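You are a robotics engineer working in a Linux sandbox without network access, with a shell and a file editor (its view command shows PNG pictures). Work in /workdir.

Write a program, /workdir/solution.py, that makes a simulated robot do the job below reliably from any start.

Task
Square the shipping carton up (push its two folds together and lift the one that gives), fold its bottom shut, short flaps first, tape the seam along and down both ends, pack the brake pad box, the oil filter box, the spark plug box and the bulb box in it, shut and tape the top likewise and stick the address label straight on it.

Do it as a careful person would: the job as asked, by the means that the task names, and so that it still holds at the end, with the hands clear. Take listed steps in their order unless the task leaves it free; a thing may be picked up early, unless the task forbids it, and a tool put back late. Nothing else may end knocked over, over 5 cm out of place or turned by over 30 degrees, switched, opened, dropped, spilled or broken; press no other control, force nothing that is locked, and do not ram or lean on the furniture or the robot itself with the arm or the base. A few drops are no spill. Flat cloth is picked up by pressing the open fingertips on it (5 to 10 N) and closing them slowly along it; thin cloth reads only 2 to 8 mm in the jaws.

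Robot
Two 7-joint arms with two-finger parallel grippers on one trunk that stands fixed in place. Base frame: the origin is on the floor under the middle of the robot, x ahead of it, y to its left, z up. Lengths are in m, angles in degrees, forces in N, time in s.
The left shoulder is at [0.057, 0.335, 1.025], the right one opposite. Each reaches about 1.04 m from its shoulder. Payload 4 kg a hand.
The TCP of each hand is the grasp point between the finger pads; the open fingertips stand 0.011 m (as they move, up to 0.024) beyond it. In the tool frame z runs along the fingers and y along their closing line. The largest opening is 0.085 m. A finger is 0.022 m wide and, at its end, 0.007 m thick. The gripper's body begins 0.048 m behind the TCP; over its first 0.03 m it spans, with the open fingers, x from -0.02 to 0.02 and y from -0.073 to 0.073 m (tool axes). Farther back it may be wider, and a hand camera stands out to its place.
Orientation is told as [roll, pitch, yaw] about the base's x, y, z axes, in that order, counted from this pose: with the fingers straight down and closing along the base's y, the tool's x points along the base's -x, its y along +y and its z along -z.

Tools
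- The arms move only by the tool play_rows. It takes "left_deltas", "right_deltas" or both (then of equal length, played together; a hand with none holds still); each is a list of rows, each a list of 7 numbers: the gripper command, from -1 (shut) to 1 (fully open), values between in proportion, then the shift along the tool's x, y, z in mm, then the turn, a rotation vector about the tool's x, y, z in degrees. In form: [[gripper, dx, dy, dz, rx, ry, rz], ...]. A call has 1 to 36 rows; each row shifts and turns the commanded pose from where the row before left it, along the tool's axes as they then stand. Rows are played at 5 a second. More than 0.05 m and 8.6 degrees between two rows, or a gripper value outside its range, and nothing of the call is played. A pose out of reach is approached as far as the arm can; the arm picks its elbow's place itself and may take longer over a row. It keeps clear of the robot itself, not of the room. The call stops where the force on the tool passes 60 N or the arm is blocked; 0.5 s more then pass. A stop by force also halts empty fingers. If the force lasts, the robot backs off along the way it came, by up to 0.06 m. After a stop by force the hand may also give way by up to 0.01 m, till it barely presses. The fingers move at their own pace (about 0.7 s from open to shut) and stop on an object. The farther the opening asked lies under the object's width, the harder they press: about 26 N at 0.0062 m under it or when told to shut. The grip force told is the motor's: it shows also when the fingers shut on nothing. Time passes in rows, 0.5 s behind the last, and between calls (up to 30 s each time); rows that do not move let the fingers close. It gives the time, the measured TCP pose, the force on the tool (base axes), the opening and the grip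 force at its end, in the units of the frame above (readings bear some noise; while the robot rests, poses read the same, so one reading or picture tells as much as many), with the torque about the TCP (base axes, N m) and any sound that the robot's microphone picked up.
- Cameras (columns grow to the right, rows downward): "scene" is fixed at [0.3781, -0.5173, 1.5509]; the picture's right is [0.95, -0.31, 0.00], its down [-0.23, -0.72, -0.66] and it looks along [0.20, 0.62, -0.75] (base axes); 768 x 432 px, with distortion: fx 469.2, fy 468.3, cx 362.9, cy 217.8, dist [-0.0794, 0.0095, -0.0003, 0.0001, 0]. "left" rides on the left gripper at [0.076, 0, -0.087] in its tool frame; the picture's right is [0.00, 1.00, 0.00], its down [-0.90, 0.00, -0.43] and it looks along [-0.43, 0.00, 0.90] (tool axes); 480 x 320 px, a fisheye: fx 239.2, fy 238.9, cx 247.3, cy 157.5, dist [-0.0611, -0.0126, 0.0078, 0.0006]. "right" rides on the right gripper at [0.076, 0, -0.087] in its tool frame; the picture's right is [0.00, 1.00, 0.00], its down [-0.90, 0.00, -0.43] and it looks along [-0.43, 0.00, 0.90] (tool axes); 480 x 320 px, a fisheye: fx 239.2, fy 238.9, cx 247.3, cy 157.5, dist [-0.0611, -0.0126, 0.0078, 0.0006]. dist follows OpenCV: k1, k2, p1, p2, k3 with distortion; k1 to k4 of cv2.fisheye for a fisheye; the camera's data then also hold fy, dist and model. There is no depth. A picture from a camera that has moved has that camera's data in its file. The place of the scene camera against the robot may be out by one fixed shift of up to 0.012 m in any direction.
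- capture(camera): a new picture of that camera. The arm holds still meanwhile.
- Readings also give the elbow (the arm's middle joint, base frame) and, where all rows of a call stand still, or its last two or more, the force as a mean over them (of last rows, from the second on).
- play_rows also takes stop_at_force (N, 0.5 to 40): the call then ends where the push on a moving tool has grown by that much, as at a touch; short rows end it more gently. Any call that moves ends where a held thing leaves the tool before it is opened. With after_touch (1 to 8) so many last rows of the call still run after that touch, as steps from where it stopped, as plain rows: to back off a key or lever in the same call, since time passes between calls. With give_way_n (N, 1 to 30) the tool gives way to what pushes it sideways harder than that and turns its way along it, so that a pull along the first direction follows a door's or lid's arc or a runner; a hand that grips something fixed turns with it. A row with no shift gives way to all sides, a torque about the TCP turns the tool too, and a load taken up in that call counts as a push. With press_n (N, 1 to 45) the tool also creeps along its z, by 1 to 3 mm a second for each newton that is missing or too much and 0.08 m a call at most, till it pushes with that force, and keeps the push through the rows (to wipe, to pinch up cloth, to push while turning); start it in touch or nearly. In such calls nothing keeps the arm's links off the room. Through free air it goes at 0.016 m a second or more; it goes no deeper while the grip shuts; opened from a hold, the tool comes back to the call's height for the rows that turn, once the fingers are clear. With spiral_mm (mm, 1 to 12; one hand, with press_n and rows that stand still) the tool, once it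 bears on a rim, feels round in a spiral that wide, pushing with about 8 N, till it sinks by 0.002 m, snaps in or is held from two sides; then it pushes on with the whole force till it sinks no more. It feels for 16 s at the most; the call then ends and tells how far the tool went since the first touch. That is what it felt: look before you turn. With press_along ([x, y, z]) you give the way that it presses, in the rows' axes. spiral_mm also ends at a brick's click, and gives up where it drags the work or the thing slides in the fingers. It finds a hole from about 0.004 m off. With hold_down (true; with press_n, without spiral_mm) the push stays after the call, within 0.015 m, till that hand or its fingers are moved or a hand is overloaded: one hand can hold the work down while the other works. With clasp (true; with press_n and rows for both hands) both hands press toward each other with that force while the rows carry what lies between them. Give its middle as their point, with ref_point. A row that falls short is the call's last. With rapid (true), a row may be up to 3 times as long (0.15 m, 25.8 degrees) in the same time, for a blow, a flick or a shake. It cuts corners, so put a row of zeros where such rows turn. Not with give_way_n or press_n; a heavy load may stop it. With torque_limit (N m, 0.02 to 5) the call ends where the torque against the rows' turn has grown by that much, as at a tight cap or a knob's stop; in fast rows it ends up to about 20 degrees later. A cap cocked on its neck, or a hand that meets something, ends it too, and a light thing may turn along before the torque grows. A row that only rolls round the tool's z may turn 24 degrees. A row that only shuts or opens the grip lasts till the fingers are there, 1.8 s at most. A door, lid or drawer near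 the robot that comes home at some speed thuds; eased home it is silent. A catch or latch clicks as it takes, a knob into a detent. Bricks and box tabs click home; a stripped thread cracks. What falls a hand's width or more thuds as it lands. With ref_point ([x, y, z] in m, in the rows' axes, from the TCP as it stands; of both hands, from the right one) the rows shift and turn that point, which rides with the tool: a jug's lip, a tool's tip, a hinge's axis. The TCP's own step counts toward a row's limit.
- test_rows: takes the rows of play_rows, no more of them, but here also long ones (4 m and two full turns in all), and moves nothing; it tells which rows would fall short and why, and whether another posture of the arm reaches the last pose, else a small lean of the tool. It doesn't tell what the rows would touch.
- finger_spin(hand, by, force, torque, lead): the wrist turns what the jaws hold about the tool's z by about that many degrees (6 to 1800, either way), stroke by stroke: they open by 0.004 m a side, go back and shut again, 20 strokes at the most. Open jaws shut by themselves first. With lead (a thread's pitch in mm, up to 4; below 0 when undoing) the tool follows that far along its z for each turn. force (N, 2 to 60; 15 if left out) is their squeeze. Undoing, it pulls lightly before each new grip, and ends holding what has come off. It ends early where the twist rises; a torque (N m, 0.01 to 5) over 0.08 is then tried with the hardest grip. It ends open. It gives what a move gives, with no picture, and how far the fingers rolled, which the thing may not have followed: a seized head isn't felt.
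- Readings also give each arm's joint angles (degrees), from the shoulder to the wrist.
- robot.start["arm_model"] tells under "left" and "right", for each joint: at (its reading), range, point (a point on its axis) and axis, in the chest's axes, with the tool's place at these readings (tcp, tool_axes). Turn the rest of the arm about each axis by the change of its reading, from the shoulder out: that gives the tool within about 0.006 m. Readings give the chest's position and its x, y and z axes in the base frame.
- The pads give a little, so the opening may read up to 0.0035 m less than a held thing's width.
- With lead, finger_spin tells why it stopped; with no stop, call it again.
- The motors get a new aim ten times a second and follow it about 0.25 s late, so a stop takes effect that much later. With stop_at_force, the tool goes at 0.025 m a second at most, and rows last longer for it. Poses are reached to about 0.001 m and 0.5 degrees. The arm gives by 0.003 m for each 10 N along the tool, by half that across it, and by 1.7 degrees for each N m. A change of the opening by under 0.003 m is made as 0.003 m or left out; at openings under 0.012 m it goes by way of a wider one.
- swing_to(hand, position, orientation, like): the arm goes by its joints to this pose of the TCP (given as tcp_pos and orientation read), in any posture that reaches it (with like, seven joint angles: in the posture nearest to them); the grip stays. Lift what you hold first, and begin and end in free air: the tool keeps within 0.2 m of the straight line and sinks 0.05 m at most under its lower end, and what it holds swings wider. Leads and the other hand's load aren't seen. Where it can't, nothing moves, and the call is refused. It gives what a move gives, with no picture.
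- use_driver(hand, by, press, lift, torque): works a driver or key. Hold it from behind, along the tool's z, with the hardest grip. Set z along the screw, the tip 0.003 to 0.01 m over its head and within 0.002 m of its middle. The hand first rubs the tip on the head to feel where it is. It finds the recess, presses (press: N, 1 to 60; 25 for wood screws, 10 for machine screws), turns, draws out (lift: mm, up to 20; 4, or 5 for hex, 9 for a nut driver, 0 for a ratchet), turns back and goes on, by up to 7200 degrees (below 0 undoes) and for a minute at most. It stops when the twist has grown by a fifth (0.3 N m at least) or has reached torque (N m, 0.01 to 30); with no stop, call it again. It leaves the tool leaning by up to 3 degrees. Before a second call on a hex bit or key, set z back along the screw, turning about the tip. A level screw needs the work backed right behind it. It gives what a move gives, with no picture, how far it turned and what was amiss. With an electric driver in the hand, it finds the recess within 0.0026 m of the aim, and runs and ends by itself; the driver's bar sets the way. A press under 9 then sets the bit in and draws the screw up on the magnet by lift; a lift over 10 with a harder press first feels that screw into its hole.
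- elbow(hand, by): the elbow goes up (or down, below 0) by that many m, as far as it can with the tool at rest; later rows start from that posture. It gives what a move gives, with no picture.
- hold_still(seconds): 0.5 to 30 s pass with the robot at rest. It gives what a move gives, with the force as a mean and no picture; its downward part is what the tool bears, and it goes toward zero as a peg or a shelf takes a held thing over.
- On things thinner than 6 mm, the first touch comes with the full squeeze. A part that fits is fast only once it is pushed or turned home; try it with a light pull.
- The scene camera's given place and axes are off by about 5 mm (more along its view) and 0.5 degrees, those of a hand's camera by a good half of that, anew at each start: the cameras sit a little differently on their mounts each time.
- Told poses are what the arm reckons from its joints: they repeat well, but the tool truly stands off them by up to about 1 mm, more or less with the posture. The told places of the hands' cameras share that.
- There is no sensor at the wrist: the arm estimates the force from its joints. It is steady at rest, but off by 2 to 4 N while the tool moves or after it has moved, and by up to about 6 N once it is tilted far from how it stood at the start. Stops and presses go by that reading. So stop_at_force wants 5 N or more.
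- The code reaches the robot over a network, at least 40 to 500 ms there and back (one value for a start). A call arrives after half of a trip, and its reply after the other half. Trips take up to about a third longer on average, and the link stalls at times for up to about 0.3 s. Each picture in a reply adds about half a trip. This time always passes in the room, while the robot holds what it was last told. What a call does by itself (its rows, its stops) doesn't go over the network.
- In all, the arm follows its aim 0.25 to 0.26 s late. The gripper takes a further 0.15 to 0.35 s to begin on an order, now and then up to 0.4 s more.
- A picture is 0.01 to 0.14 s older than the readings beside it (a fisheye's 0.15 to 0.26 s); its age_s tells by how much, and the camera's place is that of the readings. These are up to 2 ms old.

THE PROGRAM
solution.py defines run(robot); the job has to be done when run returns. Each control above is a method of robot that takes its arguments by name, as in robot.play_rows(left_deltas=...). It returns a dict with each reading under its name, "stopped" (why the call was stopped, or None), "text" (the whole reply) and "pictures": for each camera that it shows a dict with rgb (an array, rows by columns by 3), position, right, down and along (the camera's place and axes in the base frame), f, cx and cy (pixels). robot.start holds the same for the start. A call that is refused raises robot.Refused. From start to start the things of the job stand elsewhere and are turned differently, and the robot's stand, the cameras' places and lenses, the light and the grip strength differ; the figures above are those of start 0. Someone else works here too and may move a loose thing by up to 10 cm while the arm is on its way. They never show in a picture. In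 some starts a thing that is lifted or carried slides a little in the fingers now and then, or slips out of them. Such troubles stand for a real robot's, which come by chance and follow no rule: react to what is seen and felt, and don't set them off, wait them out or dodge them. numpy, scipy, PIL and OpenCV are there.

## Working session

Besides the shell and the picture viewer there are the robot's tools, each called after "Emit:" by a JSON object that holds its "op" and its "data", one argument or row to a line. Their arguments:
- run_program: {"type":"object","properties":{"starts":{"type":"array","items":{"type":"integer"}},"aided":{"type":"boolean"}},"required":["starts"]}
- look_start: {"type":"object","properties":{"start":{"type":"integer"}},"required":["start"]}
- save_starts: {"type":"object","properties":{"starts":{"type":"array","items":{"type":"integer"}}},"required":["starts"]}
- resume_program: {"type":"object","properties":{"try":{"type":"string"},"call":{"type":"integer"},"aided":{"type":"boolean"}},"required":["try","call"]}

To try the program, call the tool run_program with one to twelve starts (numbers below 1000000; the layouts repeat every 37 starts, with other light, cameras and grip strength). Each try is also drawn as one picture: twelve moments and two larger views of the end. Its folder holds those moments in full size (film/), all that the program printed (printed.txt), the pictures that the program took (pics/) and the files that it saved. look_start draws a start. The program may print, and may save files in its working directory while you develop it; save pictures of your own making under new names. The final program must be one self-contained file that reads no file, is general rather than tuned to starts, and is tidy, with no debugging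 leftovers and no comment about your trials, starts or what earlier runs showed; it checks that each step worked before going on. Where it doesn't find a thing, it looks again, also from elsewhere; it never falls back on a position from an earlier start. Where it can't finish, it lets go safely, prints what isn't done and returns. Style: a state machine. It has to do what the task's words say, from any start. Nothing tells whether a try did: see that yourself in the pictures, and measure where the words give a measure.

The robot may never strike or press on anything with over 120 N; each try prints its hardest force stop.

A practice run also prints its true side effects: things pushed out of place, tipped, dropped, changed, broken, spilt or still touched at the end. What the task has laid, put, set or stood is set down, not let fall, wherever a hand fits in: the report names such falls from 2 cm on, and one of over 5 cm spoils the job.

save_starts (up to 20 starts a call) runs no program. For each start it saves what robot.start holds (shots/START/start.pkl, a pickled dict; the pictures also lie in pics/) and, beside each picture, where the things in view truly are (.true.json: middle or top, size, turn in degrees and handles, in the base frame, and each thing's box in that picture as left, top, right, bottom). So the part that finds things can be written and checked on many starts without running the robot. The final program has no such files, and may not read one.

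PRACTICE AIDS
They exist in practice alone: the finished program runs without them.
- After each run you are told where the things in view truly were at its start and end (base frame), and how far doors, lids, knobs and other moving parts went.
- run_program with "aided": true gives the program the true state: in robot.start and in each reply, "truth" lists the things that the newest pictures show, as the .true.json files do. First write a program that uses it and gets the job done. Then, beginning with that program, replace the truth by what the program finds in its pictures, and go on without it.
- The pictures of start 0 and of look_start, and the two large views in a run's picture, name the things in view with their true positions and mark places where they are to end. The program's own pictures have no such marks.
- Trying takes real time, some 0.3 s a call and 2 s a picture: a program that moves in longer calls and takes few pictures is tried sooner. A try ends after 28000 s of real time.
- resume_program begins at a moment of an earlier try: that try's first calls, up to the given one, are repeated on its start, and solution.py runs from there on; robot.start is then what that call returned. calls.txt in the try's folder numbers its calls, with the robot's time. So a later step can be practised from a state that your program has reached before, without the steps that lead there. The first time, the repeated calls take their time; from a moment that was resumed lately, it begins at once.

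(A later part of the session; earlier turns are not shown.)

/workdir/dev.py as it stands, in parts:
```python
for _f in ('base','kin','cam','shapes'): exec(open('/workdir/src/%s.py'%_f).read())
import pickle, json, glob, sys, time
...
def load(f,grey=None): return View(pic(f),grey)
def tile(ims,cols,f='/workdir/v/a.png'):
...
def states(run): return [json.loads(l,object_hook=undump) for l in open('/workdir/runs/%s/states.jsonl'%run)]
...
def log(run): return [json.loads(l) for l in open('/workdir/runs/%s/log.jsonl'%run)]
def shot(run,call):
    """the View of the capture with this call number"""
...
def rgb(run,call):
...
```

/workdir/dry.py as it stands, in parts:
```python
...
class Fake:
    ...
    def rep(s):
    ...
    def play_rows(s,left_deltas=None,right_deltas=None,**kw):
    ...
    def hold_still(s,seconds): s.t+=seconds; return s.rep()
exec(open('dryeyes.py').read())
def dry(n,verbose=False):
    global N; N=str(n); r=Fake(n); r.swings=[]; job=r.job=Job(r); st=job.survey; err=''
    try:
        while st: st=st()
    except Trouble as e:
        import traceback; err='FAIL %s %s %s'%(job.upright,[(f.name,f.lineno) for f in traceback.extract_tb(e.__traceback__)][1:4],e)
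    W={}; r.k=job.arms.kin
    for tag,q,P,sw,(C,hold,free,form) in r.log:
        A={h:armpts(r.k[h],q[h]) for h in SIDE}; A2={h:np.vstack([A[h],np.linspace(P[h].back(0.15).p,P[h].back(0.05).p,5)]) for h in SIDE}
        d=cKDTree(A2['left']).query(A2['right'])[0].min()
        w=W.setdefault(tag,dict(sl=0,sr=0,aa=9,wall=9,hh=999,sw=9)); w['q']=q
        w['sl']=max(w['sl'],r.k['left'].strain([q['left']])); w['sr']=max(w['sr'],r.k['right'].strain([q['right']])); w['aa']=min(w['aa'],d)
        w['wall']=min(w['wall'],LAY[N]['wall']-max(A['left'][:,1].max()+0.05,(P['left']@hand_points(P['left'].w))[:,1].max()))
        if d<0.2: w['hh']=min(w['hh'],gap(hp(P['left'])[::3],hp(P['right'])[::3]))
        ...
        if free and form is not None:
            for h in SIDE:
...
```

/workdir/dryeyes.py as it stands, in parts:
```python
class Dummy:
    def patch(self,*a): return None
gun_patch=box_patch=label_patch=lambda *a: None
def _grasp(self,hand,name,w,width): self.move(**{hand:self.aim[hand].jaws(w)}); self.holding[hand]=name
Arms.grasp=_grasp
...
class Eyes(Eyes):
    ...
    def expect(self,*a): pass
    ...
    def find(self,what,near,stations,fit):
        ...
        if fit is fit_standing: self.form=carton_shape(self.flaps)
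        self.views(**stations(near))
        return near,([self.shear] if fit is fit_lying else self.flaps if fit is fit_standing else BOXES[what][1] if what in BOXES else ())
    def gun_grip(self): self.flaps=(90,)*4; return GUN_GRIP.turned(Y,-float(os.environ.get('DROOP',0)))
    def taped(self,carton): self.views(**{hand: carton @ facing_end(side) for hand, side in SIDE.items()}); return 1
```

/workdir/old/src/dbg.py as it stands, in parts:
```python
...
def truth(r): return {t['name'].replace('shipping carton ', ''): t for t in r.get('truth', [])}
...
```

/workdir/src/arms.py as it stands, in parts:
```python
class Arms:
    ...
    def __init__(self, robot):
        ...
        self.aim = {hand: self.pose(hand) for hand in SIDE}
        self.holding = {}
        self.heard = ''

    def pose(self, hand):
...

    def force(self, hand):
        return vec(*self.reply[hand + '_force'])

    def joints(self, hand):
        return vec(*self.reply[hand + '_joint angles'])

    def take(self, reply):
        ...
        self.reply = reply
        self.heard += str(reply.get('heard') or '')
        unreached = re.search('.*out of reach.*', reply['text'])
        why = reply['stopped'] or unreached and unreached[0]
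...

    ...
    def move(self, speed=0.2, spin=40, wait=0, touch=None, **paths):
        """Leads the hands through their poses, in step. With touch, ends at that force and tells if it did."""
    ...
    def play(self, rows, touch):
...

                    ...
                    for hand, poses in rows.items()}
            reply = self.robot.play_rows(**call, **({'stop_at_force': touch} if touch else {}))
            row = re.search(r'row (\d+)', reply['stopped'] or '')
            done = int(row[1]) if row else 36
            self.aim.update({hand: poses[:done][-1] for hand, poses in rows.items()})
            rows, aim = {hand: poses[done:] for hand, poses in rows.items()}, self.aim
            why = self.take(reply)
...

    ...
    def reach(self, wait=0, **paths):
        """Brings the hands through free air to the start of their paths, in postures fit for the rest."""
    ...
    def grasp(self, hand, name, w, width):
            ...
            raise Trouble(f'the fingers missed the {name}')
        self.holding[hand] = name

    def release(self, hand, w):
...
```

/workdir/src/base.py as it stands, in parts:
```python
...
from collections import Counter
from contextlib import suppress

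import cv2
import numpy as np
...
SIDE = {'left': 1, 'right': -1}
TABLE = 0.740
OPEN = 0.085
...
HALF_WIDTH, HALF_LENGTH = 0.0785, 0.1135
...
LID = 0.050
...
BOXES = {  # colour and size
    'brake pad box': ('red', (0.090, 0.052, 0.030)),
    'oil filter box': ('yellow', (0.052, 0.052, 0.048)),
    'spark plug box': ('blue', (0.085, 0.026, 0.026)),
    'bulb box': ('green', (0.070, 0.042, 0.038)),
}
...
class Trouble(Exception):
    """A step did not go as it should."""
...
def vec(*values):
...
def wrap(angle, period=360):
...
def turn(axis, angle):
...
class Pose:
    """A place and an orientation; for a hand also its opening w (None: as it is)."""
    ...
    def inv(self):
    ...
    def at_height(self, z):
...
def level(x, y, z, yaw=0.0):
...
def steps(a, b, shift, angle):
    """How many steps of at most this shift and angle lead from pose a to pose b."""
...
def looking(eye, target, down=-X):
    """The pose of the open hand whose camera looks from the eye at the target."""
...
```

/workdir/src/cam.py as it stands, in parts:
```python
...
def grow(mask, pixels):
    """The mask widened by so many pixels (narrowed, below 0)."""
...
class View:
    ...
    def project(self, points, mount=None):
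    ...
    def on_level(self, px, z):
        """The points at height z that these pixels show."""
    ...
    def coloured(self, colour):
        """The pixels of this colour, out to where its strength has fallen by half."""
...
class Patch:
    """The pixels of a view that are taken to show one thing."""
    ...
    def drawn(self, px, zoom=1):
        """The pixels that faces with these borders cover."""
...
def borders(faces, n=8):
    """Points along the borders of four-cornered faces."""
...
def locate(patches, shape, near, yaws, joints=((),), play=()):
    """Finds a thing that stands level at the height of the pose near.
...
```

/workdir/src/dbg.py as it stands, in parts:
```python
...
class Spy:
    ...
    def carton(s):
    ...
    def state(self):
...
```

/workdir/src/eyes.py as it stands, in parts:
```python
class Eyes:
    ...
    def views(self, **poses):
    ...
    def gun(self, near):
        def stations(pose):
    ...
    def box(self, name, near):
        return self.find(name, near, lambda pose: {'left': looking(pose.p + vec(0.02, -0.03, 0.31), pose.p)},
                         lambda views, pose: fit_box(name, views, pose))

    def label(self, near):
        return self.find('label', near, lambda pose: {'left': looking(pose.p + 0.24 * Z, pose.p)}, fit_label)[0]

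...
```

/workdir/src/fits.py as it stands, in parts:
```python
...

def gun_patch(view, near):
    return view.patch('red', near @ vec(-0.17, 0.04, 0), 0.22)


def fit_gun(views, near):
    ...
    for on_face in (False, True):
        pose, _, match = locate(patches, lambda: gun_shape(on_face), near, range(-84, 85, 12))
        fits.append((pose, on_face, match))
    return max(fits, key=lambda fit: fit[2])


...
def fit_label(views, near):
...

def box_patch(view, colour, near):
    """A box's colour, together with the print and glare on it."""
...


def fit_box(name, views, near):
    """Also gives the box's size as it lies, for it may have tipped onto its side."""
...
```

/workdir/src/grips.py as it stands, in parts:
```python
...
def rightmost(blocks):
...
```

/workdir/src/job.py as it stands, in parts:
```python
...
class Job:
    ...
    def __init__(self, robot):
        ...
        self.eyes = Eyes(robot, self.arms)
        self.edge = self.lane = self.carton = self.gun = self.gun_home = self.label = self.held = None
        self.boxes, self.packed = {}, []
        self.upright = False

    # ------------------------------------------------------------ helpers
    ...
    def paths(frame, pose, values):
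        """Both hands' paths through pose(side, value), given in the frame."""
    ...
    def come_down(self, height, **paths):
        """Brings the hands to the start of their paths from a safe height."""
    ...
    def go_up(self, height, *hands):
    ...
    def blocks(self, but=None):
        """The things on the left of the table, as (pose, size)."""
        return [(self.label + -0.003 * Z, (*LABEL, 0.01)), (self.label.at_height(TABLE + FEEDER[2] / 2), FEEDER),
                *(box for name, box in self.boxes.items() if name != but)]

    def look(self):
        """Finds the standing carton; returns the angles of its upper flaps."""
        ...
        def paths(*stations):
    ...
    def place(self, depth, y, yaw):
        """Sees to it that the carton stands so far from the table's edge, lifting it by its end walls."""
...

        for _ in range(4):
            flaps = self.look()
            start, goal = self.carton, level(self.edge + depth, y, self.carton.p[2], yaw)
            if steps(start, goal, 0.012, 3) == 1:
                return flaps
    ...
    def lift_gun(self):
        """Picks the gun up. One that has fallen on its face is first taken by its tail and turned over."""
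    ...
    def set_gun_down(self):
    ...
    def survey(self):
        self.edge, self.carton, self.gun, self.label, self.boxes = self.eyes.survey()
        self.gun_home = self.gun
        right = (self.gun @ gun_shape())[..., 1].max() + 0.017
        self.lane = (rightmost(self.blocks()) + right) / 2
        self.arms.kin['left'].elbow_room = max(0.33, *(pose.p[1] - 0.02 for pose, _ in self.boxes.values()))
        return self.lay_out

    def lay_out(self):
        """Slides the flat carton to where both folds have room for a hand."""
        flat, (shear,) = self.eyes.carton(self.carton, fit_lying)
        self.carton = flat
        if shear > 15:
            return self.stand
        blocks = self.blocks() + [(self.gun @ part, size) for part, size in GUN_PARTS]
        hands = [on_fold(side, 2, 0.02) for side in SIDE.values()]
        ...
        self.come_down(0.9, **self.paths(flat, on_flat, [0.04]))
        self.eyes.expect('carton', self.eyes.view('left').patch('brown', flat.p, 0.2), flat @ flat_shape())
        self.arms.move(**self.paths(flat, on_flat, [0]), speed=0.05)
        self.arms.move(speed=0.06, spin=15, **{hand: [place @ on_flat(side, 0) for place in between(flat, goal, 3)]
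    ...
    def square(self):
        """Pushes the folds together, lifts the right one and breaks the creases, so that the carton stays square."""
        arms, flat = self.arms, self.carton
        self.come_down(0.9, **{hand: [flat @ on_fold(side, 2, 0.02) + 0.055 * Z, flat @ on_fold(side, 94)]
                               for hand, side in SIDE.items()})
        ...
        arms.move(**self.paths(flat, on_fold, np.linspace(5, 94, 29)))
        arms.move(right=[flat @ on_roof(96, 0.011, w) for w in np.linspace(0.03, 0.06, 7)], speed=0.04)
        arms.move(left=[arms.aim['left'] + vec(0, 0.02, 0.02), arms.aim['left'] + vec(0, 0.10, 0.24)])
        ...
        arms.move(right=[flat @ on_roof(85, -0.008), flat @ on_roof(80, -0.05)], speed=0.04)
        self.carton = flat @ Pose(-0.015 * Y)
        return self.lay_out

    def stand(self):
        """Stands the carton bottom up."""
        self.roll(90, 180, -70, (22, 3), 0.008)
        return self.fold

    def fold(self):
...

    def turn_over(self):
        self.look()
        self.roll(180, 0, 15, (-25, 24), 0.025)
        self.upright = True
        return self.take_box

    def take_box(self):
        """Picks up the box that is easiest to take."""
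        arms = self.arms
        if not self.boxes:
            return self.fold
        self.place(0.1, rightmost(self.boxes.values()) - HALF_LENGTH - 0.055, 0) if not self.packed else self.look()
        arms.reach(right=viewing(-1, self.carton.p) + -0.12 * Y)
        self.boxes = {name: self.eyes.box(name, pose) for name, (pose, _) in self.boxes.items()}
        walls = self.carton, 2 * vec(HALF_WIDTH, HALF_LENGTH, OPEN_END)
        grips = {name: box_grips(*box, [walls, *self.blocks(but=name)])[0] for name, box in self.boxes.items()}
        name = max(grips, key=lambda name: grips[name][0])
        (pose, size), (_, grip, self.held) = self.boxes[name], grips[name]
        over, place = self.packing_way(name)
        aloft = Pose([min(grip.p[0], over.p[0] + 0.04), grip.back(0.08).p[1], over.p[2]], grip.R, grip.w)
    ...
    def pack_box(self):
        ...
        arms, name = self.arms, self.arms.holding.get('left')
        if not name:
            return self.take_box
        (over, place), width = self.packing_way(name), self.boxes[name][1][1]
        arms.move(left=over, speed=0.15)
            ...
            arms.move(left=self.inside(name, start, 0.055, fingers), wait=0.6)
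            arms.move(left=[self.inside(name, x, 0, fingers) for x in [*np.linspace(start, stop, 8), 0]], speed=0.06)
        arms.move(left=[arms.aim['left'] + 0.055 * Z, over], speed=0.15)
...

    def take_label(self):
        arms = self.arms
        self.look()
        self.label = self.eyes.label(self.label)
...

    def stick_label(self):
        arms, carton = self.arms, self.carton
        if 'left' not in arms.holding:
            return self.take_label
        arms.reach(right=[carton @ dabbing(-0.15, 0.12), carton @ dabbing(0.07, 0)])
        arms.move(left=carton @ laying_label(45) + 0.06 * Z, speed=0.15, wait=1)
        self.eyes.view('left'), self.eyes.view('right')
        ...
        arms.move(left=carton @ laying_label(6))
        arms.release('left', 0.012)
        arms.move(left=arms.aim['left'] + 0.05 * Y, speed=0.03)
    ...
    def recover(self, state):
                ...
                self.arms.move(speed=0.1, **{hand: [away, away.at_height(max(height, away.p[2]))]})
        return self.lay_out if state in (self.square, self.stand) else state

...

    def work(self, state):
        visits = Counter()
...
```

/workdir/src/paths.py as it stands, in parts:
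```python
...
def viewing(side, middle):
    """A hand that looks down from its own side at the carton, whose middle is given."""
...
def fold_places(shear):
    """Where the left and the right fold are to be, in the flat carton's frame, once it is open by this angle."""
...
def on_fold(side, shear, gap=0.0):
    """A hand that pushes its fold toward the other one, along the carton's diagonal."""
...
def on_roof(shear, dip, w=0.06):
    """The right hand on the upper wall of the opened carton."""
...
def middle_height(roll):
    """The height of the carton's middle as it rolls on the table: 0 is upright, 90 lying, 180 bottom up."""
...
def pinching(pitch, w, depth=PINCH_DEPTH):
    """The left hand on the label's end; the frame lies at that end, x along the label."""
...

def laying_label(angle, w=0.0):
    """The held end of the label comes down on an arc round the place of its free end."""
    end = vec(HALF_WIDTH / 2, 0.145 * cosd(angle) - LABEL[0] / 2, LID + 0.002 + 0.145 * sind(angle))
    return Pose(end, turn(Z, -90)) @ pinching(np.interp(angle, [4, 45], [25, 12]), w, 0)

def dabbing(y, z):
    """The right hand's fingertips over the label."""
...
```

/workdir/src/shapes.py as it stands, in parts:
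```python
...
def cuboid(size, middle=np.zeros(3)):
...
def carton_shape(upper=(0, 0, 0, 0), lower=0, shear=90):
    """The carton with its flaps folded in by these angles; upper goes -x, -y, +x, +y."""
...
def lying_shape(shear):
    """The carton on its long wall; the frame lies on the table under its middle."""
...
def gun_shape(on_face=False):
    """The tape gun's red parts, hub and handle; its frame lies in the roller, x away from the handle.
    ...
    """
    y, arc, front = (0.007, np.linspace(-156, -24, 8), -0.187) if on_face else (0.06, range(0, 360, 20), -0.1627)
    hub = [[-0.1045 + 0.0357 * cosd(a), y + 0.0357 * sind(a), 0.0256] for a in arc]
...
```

View /workdir/v/a.png

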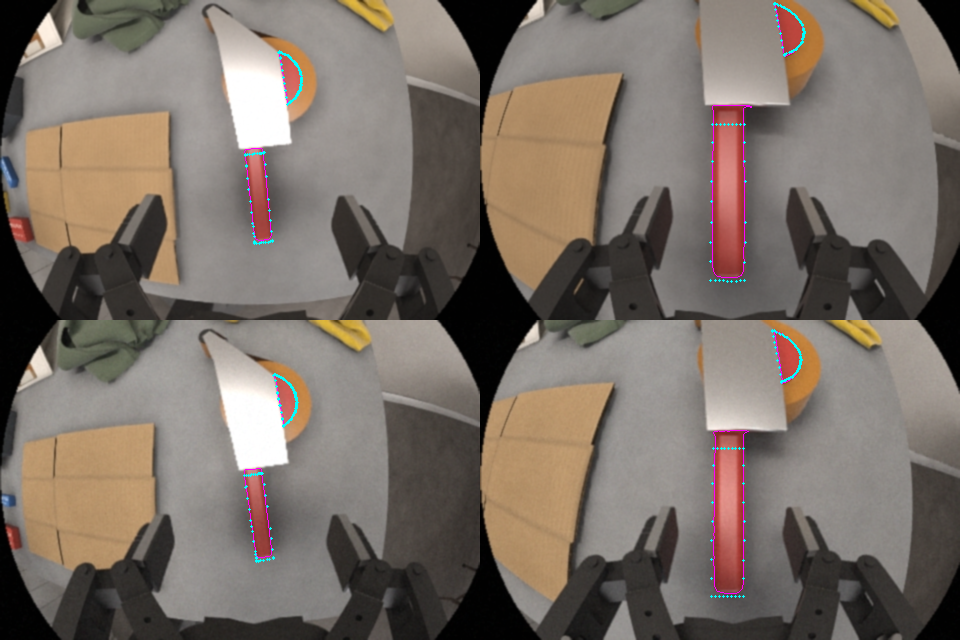

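```bash
cd /workdir; sed -i 's/8), -0.187) if on_face/8), -0.18) if on_face/' src/shapes.py; for r in $(ls -d runs/0[45]*); do [ -f $r/out.txt ] && grep -B1 '^# stand' $r/out.txt | grep see | sed "s|^|$r|" | sed 's/\[0\.[0-9, .-]*\]//g' | cut -c1-110; done | sort -t_ -k2 | awk '!s[substr($1,10)]++'; grep -n "label" runs/050_start8/out.txt | cut -c1-200; python3 - <<'E'
from dev import *
for run in ('050_start8',):
    print([(d['n'],d['tag'].split('/',1)[1][:30],d['kw']['camera']) for d in log(run) if d['name']=='capture' and d['n']>320])
E
```

```text
runs/050_start10   see 25 carton  [88.03] 0.89 | true  -0.3 lw=88.3
runs/052_start11   see 34 carton  [88.4] 0.89 | true  0.8 lw=88.5
runs/053_start12   see 34 carton  [88.59] 0.9 | true  0.3 lw=88.7
runs/053_start17   see 24 carton  [87.98] 0.92 | true  1.5 lw=88.1
runs/050_start32   see 34 carton  [87.82] 0.92 | true  -0.5 lw=87.9
runs/050_start8   see 35 carton  [88.09] 0.9 | true  -0.8 lw=88.5
runs/050_start9   see 34 carton  [88.78] 0.91 | true  -0.5 lw=89.1
95:# take_label call 351 t 737.7
97:   see 356 label [0.8192, 0.2557, 0.815, 9.606] [] 0.69 | true ([0.818, 0.258, 0.815], -80.0, 0, '')
98:# stick_label call 362 t 755.8
99:  ! 373 work:1379/state:1459/stick_label:1348 stopped in row 3 (right hand): the held thing left the tool
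100:# check_label call 376 t 794.3
[(321, 'state:1459/tape:1229/gun_grip:', 'right'), (331, 'state:1459/put_gun_back:1243/g', 'right'), (337, 'state:1459/check_tape:1251/pla', 'left'), (338, 'state:1459/check_tape:1251/pla', 'right'), (346, 'state:1459/check_tape:1251/pla', 'left'), (347, 'state:1459/check_tape:1251/pla', 'right'), (349, 'state:1459/check_tape:1252/tap', 'left'), (350, 'state:1459/check_tape:1252/tap', 'right'), (353, 'state:1459/take_label:1323/loo', 'left'), (354, 'state:1459/take_label:1323/loo', 'right'), (356, 'state:1459/take_label:1324/lab', 'left'), (359, 'state:1459/take_label:1329', 'left'), (365, 'state:1459/stick_label:1341', 'left'), (366, 'state:1459/stick_label:1341', 'right'), (378, 'state:1459/check_label:1354/lo', 'left'), (379, 'state:1459/check_label:1354/lo', 'right')]
```

```bash
cd /workdir; python3 - <<'E'
from dev import *
tile([rgb('050_start8',c) for c in (356,359,365,366,378,379)],3)
E
```

```text
(no output)
```

View /workdir/v/a.png

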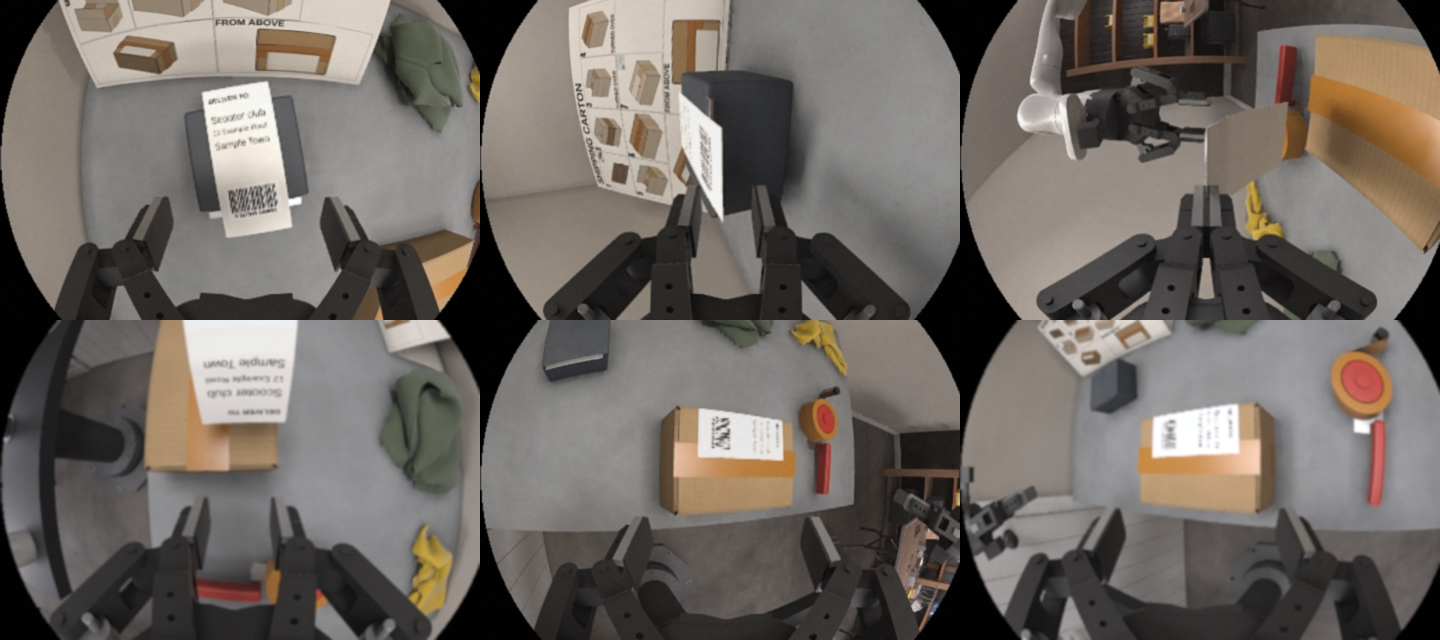

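```bash
cd /workdir; python3 - <<'E'
from dev import *
LAY=json.load(open('layouts.json'))
print(np.round(sorted(L['wall']-max(b[1] for b in L['boxes'].values()) for L in LAY.values()),3))
print(np.round(sorted(L['wall']-L['flat'][1] for L in LAY.values()),3))
ims=[]
for r in ('050_start8','050_start9','050_start10','050_start32','053_start17','053_start11'):
    c=[d['n'] for d in log(r) if d['name']=='capture' and d['kw']['camera']=='left'][1]
    v=shot(r,c); im=rgb(r,c).copy(); w=LAY[r.split('start')[1]]['wall']
    for p in v.project(np.array([[x,w,TABLE] for x in np.arange(0.45,0.8,0.05)])): cv2.circle(im,tuple(np.round(p).astype(int).tolist()),2,(0,255,255),-1)
    ims.append(im)
tile(ims,3)
E
```

```text
[0.105 0.108 0.116 0.121 0.121 0.123 0.125 0.126 0.126 0.136 0.137 0.138 0.138 0.139 0.14  0.14  0.14  0.141 0.142 0.144 0.144 0.148 0.148 0.15  0.153 0.154 0.155 0.157
 0.159 0.161 0.163 0.165 0.168 0.171 0.172 0.173 0.177]
[0.514 0.519 0.52  0.52  0.531 0.532 0.534 0.536 0.536 0.537 0.542 0.543 0.544 0.547 0.547 0.552 0.555 0.556 0.557 0.558 0.559 0.561 0.563 0.564 0.566 0.566 0.566 0.567
 0.57  0.578 0.578 0.578 0.579 0.581 0.588 0.593 0.593]
```

View /workdir/v/a.png

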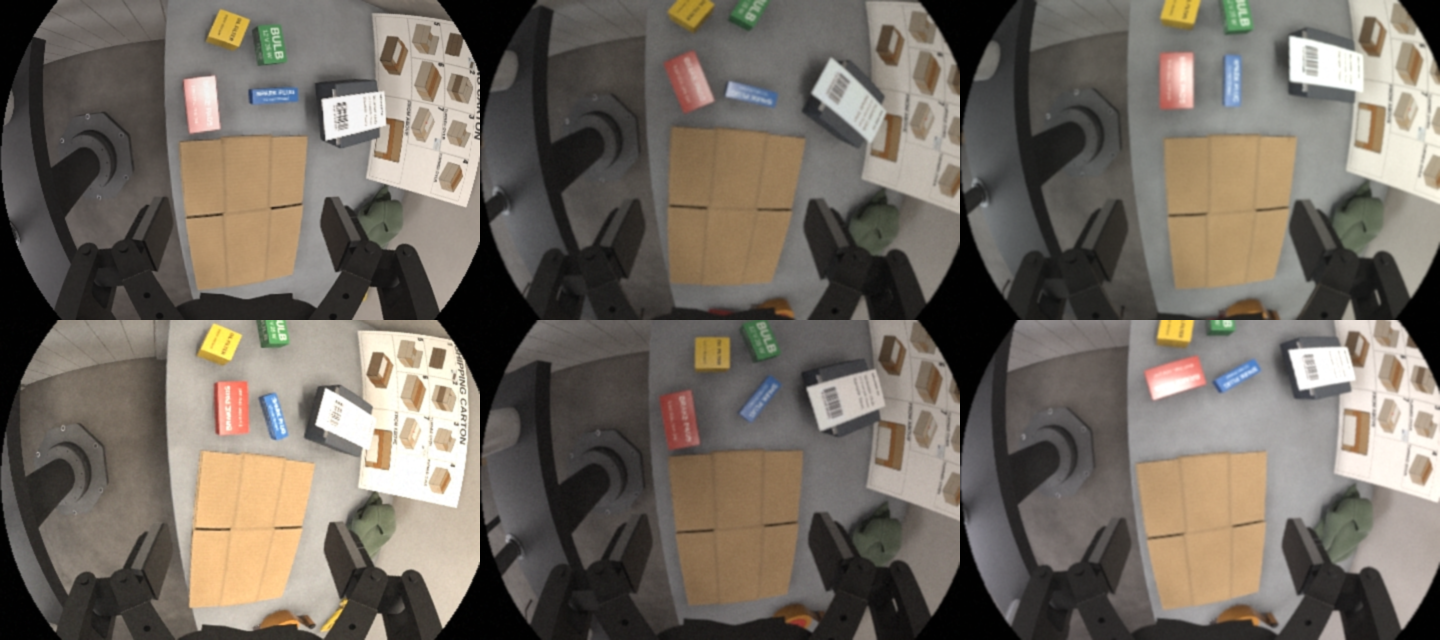

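```bash
cd /workdir; cp -r src old/src_057; python3 - <<'E'
def edit(f,*pairs):
    s=open('src/%s.py'%f).read()
    for a,b in pairs:
        if isinstance(a,tuple):
            i=s.index(a[0]); j=s.index(a[1],i); s=s[:i]+b+s[j:]
        else:
            assert s.count(a)==1,(f,a,s.count(a)); s=s.replace(a,b)
    open('src/%s.py'%f,'w').write(s)
import inspect
open('ed.py','w').write('''def edit(f,*pairs):
    s=open('/workdir/src/%s.py'%f).read()
    for a,b in pairs:
        if isinstance(a,tuple):
            i=s.index(a[0]); j=s.index(a[1],i); s=s[:i]+b+s[j:]
        else:
            assert s.count(a)==1,(f,a,s.count(a)); s=s.replace(a,b)
    open('/workdir/src/%s.py'%f,'w').write(s)
''')
edit('arms',("        self.holding = {}\n        self.heard = ''\n","        self.holding, self.taken_at = {}, {}\n"),
 (("    def force(","    def joints("),""),
 ("        self.heard += str(reply.get('heard') or '')\n",""),
 ("        self.holding[hand] = name\n","        self.holding[hand], self.taken_at[hand] = name, self.aim[hand]\n"))
edit('fits',("def gun_patch(",'''def fit_rolled(taped, views, near):
    """Also tells how far the open carton is rolled over; it can stand upright only once its bottom is taped."""
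    patches = [view.patch('brown', near.p, 0.18) for view in views]
    fits = []
    for roll in (0, 90, 180) if taped else (90, 180):
        faces = carton_shape(lower=90 * taped) @ turn(Y, roll).T
        pose, _, match = locate(patches, lambda: faces, near.at_height(middle_height(roll)), (-20, 0, 20))
        fits.append((pose, roll, match))
    return max(fits, key=lambda fit: fit[2])


def gun_patch('''),
 ("range(-84, 85, 12))\n        fits","range(0, 360, 12))\n        fits"),
 ("def box_patch(",'''def free_end(view, carton):
    """Where across the carton the free end of the label hangs; None if no label hangs there."""
    z = carton.p[2] + LID + 0.06
    white = grow(view.coloured('white') & view.clear, -1)
    if white.any():
        x, y, _ = (carton.inv() @ view.on_level(np.argwhere(white)[:, ::-1], z)).T
        over = (abs(x - HALF_WIDTH / 2) < 0.085) & (abs(y) < HALF_LENGTH)
        if over.sum() > 1500:
            end = over & (y < np.percentile(y[over], 2) + 0.025)
            return np.percentile(x[end], [2, 98]).mean()
    return None


def box_patch('''))
edit('eyes',("vec(0.02, -0.03, 0.31)","vec(0.02, -0.04, 0.31)"),
 ("    def label(self",'''    def contents(self, carton):
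        """The boxes that show in the open carton."""
        view, = self.views(left=looking(carton.p + vec(-0.02, 0.03, 0.3), carton.p))
        inside = Patch(view, view.clear).drawn(view.project(borders(carton @ cuboid((0.15, 0.22, 0)))))
        return [name for name, (colour, _) in BOXES.items() if (grow(view.coloured(colour), -1) & inside).sum() > 100]

    def label(self'''))
edit('job',
 ("        self.edge = self.lane = self.carton = self.gun = self.gun_home = self.label = self.held = None\n",
  "        self.edge = self.wall = self.lane = self.berth = None\n        self.carton = self.gun = self.gun_home = self.label = self.held = None\n"),
 ("                *(box for name, box in self.boxes.items() if name != but)]\n",
  '''                (Pose([0, self.wall + 0.5, 0]), (4, 1, 4)), *(box for name, box in self.boxes.items() if name != but)]

    def find_boxes(self):
        self.boxes = {name: self.eyes.box(name, pose) for name, (pose, _) in self.boxes.items()}

    def choose_lane(self):
        """The carton is worked on midway between the tape gun and the things on the left."""
        self.lane = (rightmost(self.blocks()) + (self.gun @ gun_shape())[..., 1].max() + 0.017) / 2

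    def right_hand_aside(self):
        self.arms.reach(right=viewing(-1, self.carton.at_height(0.79).p) + -0.12 * Y)
'''),
 (("        self.gun_home = self.gun\n","        return self.lay_out"),'''        self.gun_home = self.gun
        self.wall = max(pose.p[1] for pose, _ in self.boxes.values()) + 0.115
        self.arms.kin['left'].elbow_room = max(0.33, self.wall - 0.135)
        self.choose_lane()
        return self.lay_out

    def check_boxes(self):
        """Looks whether a box has been moved into the way."""
        self.right_hand_aside()
        self.find_boxes()
        self.choose_lane()
'''),
 ('''        flat, (shear,) = self.eyes.carton(self.carton, fit_lying)
        self.carton = flat
        if shear > 15:
            return self.stand
''','''        flat, (self.shear,) = self.eyes.carton(self.carton, fit_lying)
        self.carton = flat
        if self.shear > 15:
            return self.stand if self.shear > 83 else self.square
'''),
 ("        self.upright = False\n","        self.shear, self.upright = 0, False\n"),
 (("        arms, flat = self.arms, self.carton\n","        arms.move(right=[flat @ on_roof(96, 0.011"),'''        arms, start = self.arms, self.shear if self.shear > 15 else 2
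        flat = self.carton @ Pose(-np.mean(fold_places(start), 0) * Y)
        self.come_down(0.9, **{hand: [flat @ on_fold(side, start, 0.02) + 0.055 * Z, flat @ on_fold(side, 94)]
                               for hand, side in SIDE.items()})
        self.eyes.expect('carton', self.eyes.view('left').patch('brown', flat.p, 0.2), self.carton @ lying_shape(start))
        if arms.move(**self.paths(flat, lambda side, gap: on_fold(side, start, gap) + 0.004 * Z, [0.02]), touch=15):
            raise Trouble('something lies beside the folds')
        arms.move(**self.paths(flat, lambda side, gap: on_fold(side, start, gap), [0.02, 0]), speed=0.06)
        arms.move(**self.paths(flat, on_fold, np.linspace(start + 3, 94, 29)))
'''),
 ("        self.carton = flat @ Pose(-0.015 * Y)\n        return self.lay_out\n","        self.carton = flat @ Pose(-0.015 * Y)\n        return self.check_boxes\n"),
 ('''        self.roll(90, 180, -70, (22, 3), 0.008)
        return self.fold
''','''        self.carton, roll = self.eyes.carton(self.carton.at_height(middle_height(90)), partial(fit_rolled, False))
        if roll == 180:
            return self.fold
        self.roll(90, 180, -70, (22, 3), 0.008)
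        return self.stand
'''),
 (("    def turn_over(self","        walls = self.carton"),'''    def turn_over(self):
        """Rolls the carton onto its taped bottom."""
        self.carton, roll = self.eyes.carton(self.carton, partial(fit_rolled, True))
        if roll == 0:
            self.upright = True
            return self.take_box
        self.roll(roll, 0, 15, (np.interp(roll, [0, 180], [24, -25]), 24), 0.025)
        return self.turn_over

    def take_box(self):
        """Picks up the box that is easiest to take, with the carton well within the left arm's reach."""
        arms = self.arms
        self.look()
        if self.berth is None or self.carton.p[0] > max(0.63, self.edge + 0.1):
            self.berth = self.berth or rightmost(self.boxes.values()) - HALF_LENGTH - 0.055
            self.place(0.09, self.berth, 0)
        self.right_hand_aside()
        self.find_boxes()
'''),
 ('''        if not name:
            return self.take_box
''','''        if not name:
            return self.check_packed
'''),
 (("            arms.move(left=[self.inside(name, x, 0, fingers)","    def take_label"),'''            if not arms.move(left=self.inside(name, start, 0, fingers), touch=8):
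                sweep = [self.inside(name, x, 0, fingers) for x in [*np.linspace(start, stop, 8), 0]]
                arms.move(left=sweep, speed=0.06)
        arms.move(left=[arms.aim['left'] + 0.055 * Z, over], speed=0.15)
        return self.check_packed

    def check_packed(self):
        for name in self.eyes.contents(self.carton):
            if self.boxes.pop(name, None):
                self.packed.append(name)
        return self.take_box if self.boxes else self.fold

'''),
 ("    def take_label(self):\n",'    def take_label(self):\n        """Pinches the end that stands out from the feeder and peels the label off."""\n'),
 ("        self.eyes.view('left')\n",""),
 ("    def stick_label(self):\n",'    def stick_label(self):\n        """Lays the label along the far half of the lid, free end first, and dabs it down."""\n'),
 (("        arms.move(left=carton @ laying_label(45) + 0.06","        arms.release('left', 0.012)"),'''        skewed = 0
        for _ in range(3):
            arms.move(left=carton @ laying_label(45, skewed) + 0.06 * Z, speed=0.15, wait=1)
            x = free_end(self.eyes.view('right'), carton)
            if x is None:
                arms.release('left', 0.012)
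                raise Trouble('the label is not in the fingers')
            if abs(x - HALF_WIDTH / 2) < 0.003:
                break
            skewed += np.degrees((x - HALF_WIDTH / 2) / 0.145)
        arms.move(left=[carton @ laying_label(angle, skewed) for angle in (45, 35, 25, 15, 4)], speed=0.05)
        arms.move(right=[carton @ dabbing(-0.03, 0.02), carton @ dabbing(-0.03, -0.01)], speed=0.1)
        arms.move(left=carton @ laying_label(6, skewed))
'''),
 ('''        self.look()
        return None
''','''        place = self.carton @ level(HALF_WIDTH / 2, 0, LID, 90)
        if abs(wrap(self.eyes.label(place).yaw - place.yaw, 180)) > 5:
            print('Not done: the label sticks askew.')
        return self.tidy_up

    def tidy_up(self):
        """Sees to it that the tape gun lies as it was found, and leaves both hands high over the table."""
        self.arms.reach(left=viewing(1, self.carton.p))
        if 'right' not in self.arms.holding:
            self.gun, on_face = self.eyes.gun(self.gun)
            if not on_face and steps(self.gun, self.gun_home, 0.03, 10) == 1:
                return None
            self.lift_gun()
        self.set_gun_down()
        return self.tidy_up
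'''),
 (("        return self.lay_out if state in (self.square, self.stand)","    def work("),'''        return self.check_boxes if state == self.square else state

    def give_up(self, state):
        """Puts down what the hands hold, where they took it."""
        for hand in list(self.arms.holding):
            with suppress(Trouble):
                source = self.arms.taken_at[hand]
                self.come_down(1.05, **{hand: [source + 0.05 * Z, source]})
                self.arms.move(touch=10, **{hand: source})
                self.arms.release(hand, min(OPEN, self.arms.pose(hand).w + 0.015))
                self.go_up(1.05, hand)
        print(f'Not done: the job from the step "{state.__name__.replace("_", " ")}" on.')

'''))
edit('grips' if 0 else 'paths',
 ('def laying_label(angle, w=0.0):\n    """The held end of the label comes down on an arc round the place of its free end."""',
  'def laying_label(angle, skewed=0.0):\n    """The held end of the label, which may sit skewed in the fingers, on an arc round the place of its free end."""'),
 ("    return Pose(end, turn(Z, -90)) @ pinching(np.interp(angle, [4, 45], [25, 12]), w, 0)",
  "    return Pose(end, turn(Z, -90 - skewed)) @ pinching(np.interp(angle, [4, 45], [25, 12]), 0, 0)"))
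edit('base',("from contextlib import suppress\n","from contextlib import suppress\nfrom functools import partial\n"))
edit('eyes',("lambda views, pose: fit_box(name, views, pose))","partial(fit_box, name))"))
edit('arms',('''            reply = self.robot.play_rows(**call, **({'stop_at_force': touch} if touch else {}))
''','''            try:
                reply = self.robot.play_rows(**call, **({'stop_at_force': touch} if touch else {}))
            except self.robot.Refused as refusal:
                raise Trouble(refusal) from None
'''))
E
python3 - <<'E'
import sys; sys.path.insert(0,'/workdir')
from dev import *
for run in ('050_start8','050_start9','050_start10'):
    C=[s for s in states(run) if s['state']=='stick_label'][-1]['job']['carton']
    n=[d['n'] for d in log(run) if d['name']=='capture' and 'stick_label' in d['tag']][-1]
    v=shot(run,n); print(run,free_end(v,C),C.inv()@v.truth['address label']['centre'] if 'address label' in v.truth else None)
    v=shot(run,[d['n'] for d in log(run) if d['name']=='capture'][-2]); t=v.truth['address label']; print('  end',C.inv()@t['centre'],t['yaw']-C.yaw); p,_,m=fit_label([v],C@level(HALF_WIDTH/2,0,LID,90)); print('  ',C.inv()@p.p,p.yaw-C.yaw,m)
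    for st,taped in (('lay_out',False),('fold',False),('turn_over',True),('take_box',True)):
        caps=[d['n'] for d in log(run) if d['name']=='capture' and st in d['tag']]; caps=caps[-2:] if st=='lay_out' else caps[:2]
        near=[s for s in states(run) if s['call']<caps[0]][-1]['job']['carton']
        if st=='lay_out': near=near.at_height(0.8185)
        t=time.time(); p,r,m=fit_rolled(taped,[shot(run,c) for c in caps],near); print('  ',st,p.p,round(p.yaw,1),r,round(m,2),round(time.time()-t,1))
E
```

```text
050_start8 0.040603415865485395 [ 0.0407 -0.0202  0.162 ]
  end [ 0.0405 -0.0022  0.05  ] -179.40532587921433
   [ 0.041  -0.0029  0.05  ] 90.42825956265777 0.9733298808907301
   lay_out [ 0.6118 -0.0309  0.8185] -0.7 90 0.88 0.3
   fold [ 0.5972 -0.0364  0.8643] 0.9 180 0.74 0.3
   turn_over [ 0.6018 -0.0354  0.79  ] -0.8 0 0.85 0.4
   take_box [ 0.5926 -0.0365  0.79  ] -0.2 0 0.81 0.4
050_start9 0.04368503455606035 [ 0.0406 -0.0188  0.163 ]
  end [ 0.0415 -0.0018  0.05  ] -178.71075170847794
   [ 0.0414 -0.0014  0.05  ] 91.1652458031918 0.9748913568324481
   lay_out [ 0.5553 -0.0722  0.8185] -0.3 90 0.89 0.3
   fold [ 0.5378 -0.0853  0.8643] 1.1 180 0.75 0.3
   turn_over [ 0.5449 -0.0839  0.79  ] -0.1 0 0.92 0.4
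   take_box [ 0.5341 -0.084   0.79  ] -0.4 0 0.85 0.4
050_start10 0.04234433337919769 [ 0.0398 -0.02    0.162 ]
  end [ 0.0407 -0.003   0.05  ] 180.37252765912206
   [ 0.0415 -0.0032  0.05  ] 90.15297482547633 0.9731479261567969
   lay_out [ 0.6145 -0.0831  0.8185] -0.2 90 0.86 0.3
   fold [ 0.5389 -0.0829  0.8643] 0.9 180 0.74 0.3
   turn_over [ 0.5459 -0.0816  0.79  ] 0.7 0 0.91 0.4
   take_box [ 0.534  -0.0819  0.79  ] -0.3 0 0.86 0.5
```

```bash
cd /workdir; python3 - <<'E'
s=open('dryeyes.py').read()
s=s.replace("        self.views(**stations(near))\n","""        self.views(**stations(near))
        if getattr(fit,'func',0) is fit_rolled:
            self.form=carton_shape(); return near,{0.79:0,0.86:180}.get(round(near.p[2],2),90)
""")
s+="""
    def contents(self,carton):
        self.views(left=looking(carton.p + vec(-0.02, 0.03, 0.3), carton.p)); return [self.arms.last]
free_end=lambda *a: HALF_WIDTH/2
"""
s=s.replace("self.holding[hand]=name","self.holding[hand]=self.last=name")
open('dryeyes.py','w').write(s)
E
(python3 dry.py 32 5 > d1.txt 2>&1 &); python3 dry.py 33 4 | cut -c1-130; sleep 5; cut -c1-130 d1.txt
```

```text
Still running in the background as job /tmp/bash_jobs.1000/868909d82f68 (pid 8365).
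```

```bash
cd /workdir; kill -- -$(cat /tmp/bash_jobs.1000/868909d82f68/pid); pkill -f dry.py; python3 - <<'E'
s=open('dry.py').read()
s=s.replace("        while st: st=st()\n","""        seq=[]
        while st:
            seq.append(st.__name__); st=st()
            if len(seq)>60: raise Trouble(seq[-5:])
""")
open('dry.py','w').write(s)
E
timeout 200 python3 dry.py 32 | cut -c1-200 | head
```

```text
== 32 t=1172 FAIL False [] ['stand', 'stand', 'stand', 'stand', 'stand'] swings 30
```

```bash
cd /workdir; python3 - <<'E'
from ed import *
edit('job',('''        if self.shear > 15:
            return self.stand if self.shear > 83 else self.square
''','''        if self.shear > 83:
            self.carton = flat.at_height(middle_height(90))
            return self.stand
        if self.shear > 15:
            return self.square
'''),("self.eyes.carton(self.carton.at_height(middle_height(90)), partial","self.eyes.carton(self.carton, partial"))
E
python3 mk.py; (timeout 300 python3 dry.py 32 5 > d1.txt 2>&1 &); timeout 300 python3 dry.py 33 4 | cut -c1-130; sleep 5; cut -c1-130 d1.txt
```

```text
Traceback (most recent call last):
  File "/workdir/dry.py", line 80, in <module>
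    for a in sys.argv[1:]: dry(int(a.strip('v')),'v' in a); sys.stdout.flush()
                           ~~~^^^^^^^^^^^^^^^^^^^^^^^^^^^^
  File "/workdir/dry.py", line 53, in dry
    seq.append(st.__name__); st=st()
                                ~~^^
  File "<string>", line 246, in take_gun
  File "<string>", line 119, in lift_gun
  File "<string>", line 49, in gun_shape
TypeError: can't multiply sequence by non-int of type 'float'Traceback (most recent call last):
  File "/workdir/dry.py", line 80, in <module>
    for a in sys.argv[1:]: dry(int(a.strip('v')),'v' in a); sys.stdout.flush()
                           ~~~^^^^^^^^^^^^^^^^^^^^^^^^^^^^
  File "/workdir/dry.py", line 53, in dry
    seq.append(st.__name__); st=st()
                                ~~^^
  File "<string>", line 246, in take_gun
  File "<string>", line 119, in lift_gun
  File "<string>", line 49, in gun_shape
TypeError: can't multiply sequence by non-int of type 'float'
```

```bash
cd /workdir; sed -i 's/if what in BOXES else ())/if what in BOXES else False)/' dryeyes.py; (timeout 300 python3 dry.py 32 5 > d1.txt 2>&1 &); timeout 300 python3 dry.py 33 4 | cut -c1-130; sleep 5; cut -c1-130 d1.txt
```

```text
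== 33 t=729  swings 15
   Bstand:218/roll:69           str 6.8 0.1 aa 0.409 hh 999 wall 0.041 sw 9.000
   Tcheck_label:409/look        str 2.4 0.3 aa 0.111 hh   7 wall 0.063 sw 0.113
   Ttidy_up:415                 str 2.4 0.3 aa 0.111 hh   7 wall 0.175 sw 0.095
== 4 t=714  swings 9
   Tcheck_label:409/look        str 4.8 1.1 aa 0.100 hh   1 wall 0.085 sw 0.102
   Ttidy_up:415                 str 0.4 1.1 aa 0.111 hh   7 wall 0.119 sw 0.114
== 32 t=714  swings 7
   Tcheck_label:409/look        str 1.3 0.4 aa 0.111 hh   7 wall 0.111 sw 0.113
== 5 t=706  swings 14
   Tcheck_label:409/look        str 3.6 0.3 aa 0.098 hh   1 wall 0.075 sw 0.102
   Ttidy_up:415                 str 0.3 0.3 aa 0.111 hh   7 wall 0.111 sw 0.114
```

```bash
cd /workdir; python3 - <<'E'
from ed import *
edit('job',("        place = self.carton @ level(HALF_WIDTH / 2, 0, LID, 90)\n","        self.right_hand_aside()\n        place = self.carton @ level(HALF_WIDTH / 2, 0, LID, 90)\n"))
E
python3 mk.py; cat > rep.py <<'E'
# rep.py RUNPREFIX : a short report of each try
from dev import *
for f in sorted(glob.glob('runs/%s*'%sys.argv[1])):
    run=f.split('/')[-1]; S=states(run); L=log(run)
    seq=[s['state'] for s in S]; c=Counter(seq)
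    print(run,'t',[d['clock'] for d in L if 'clock' in d][-1],'last',seq[-2],{k:v for k,v in c.items() if v!={'lay_out':3,'stand':2,'fold':4,'take_gun':2,'tape':2,'put_gun_back':2,'check_tape':2,'turn_over':2,'take_box':4,'pack_box':4,'check_packed':4}.get(k,1)})
    for l in open(f+'/out.txt'):
        if l.startswith('TROUBLE') or l.startswith('  !') and 'left the tool' not in l: print('   ',l.strip()[:170])
    for d in L:
        h=str(d.get('heard') or '')
        if 'thud' in h: print('    thud',d['n'],d['tag'][-30:])
E
(for i in 0 1 2 3 6 7 8 9 10 11 12 13 14 15 16 17 18 19 20 21 22 23 24 25 26 27 28 29 30 31 34 35 36; do timeout 200 python3 dry.py $i; done > d1.txt 2>&1 &)
```

```text
(no output)
```

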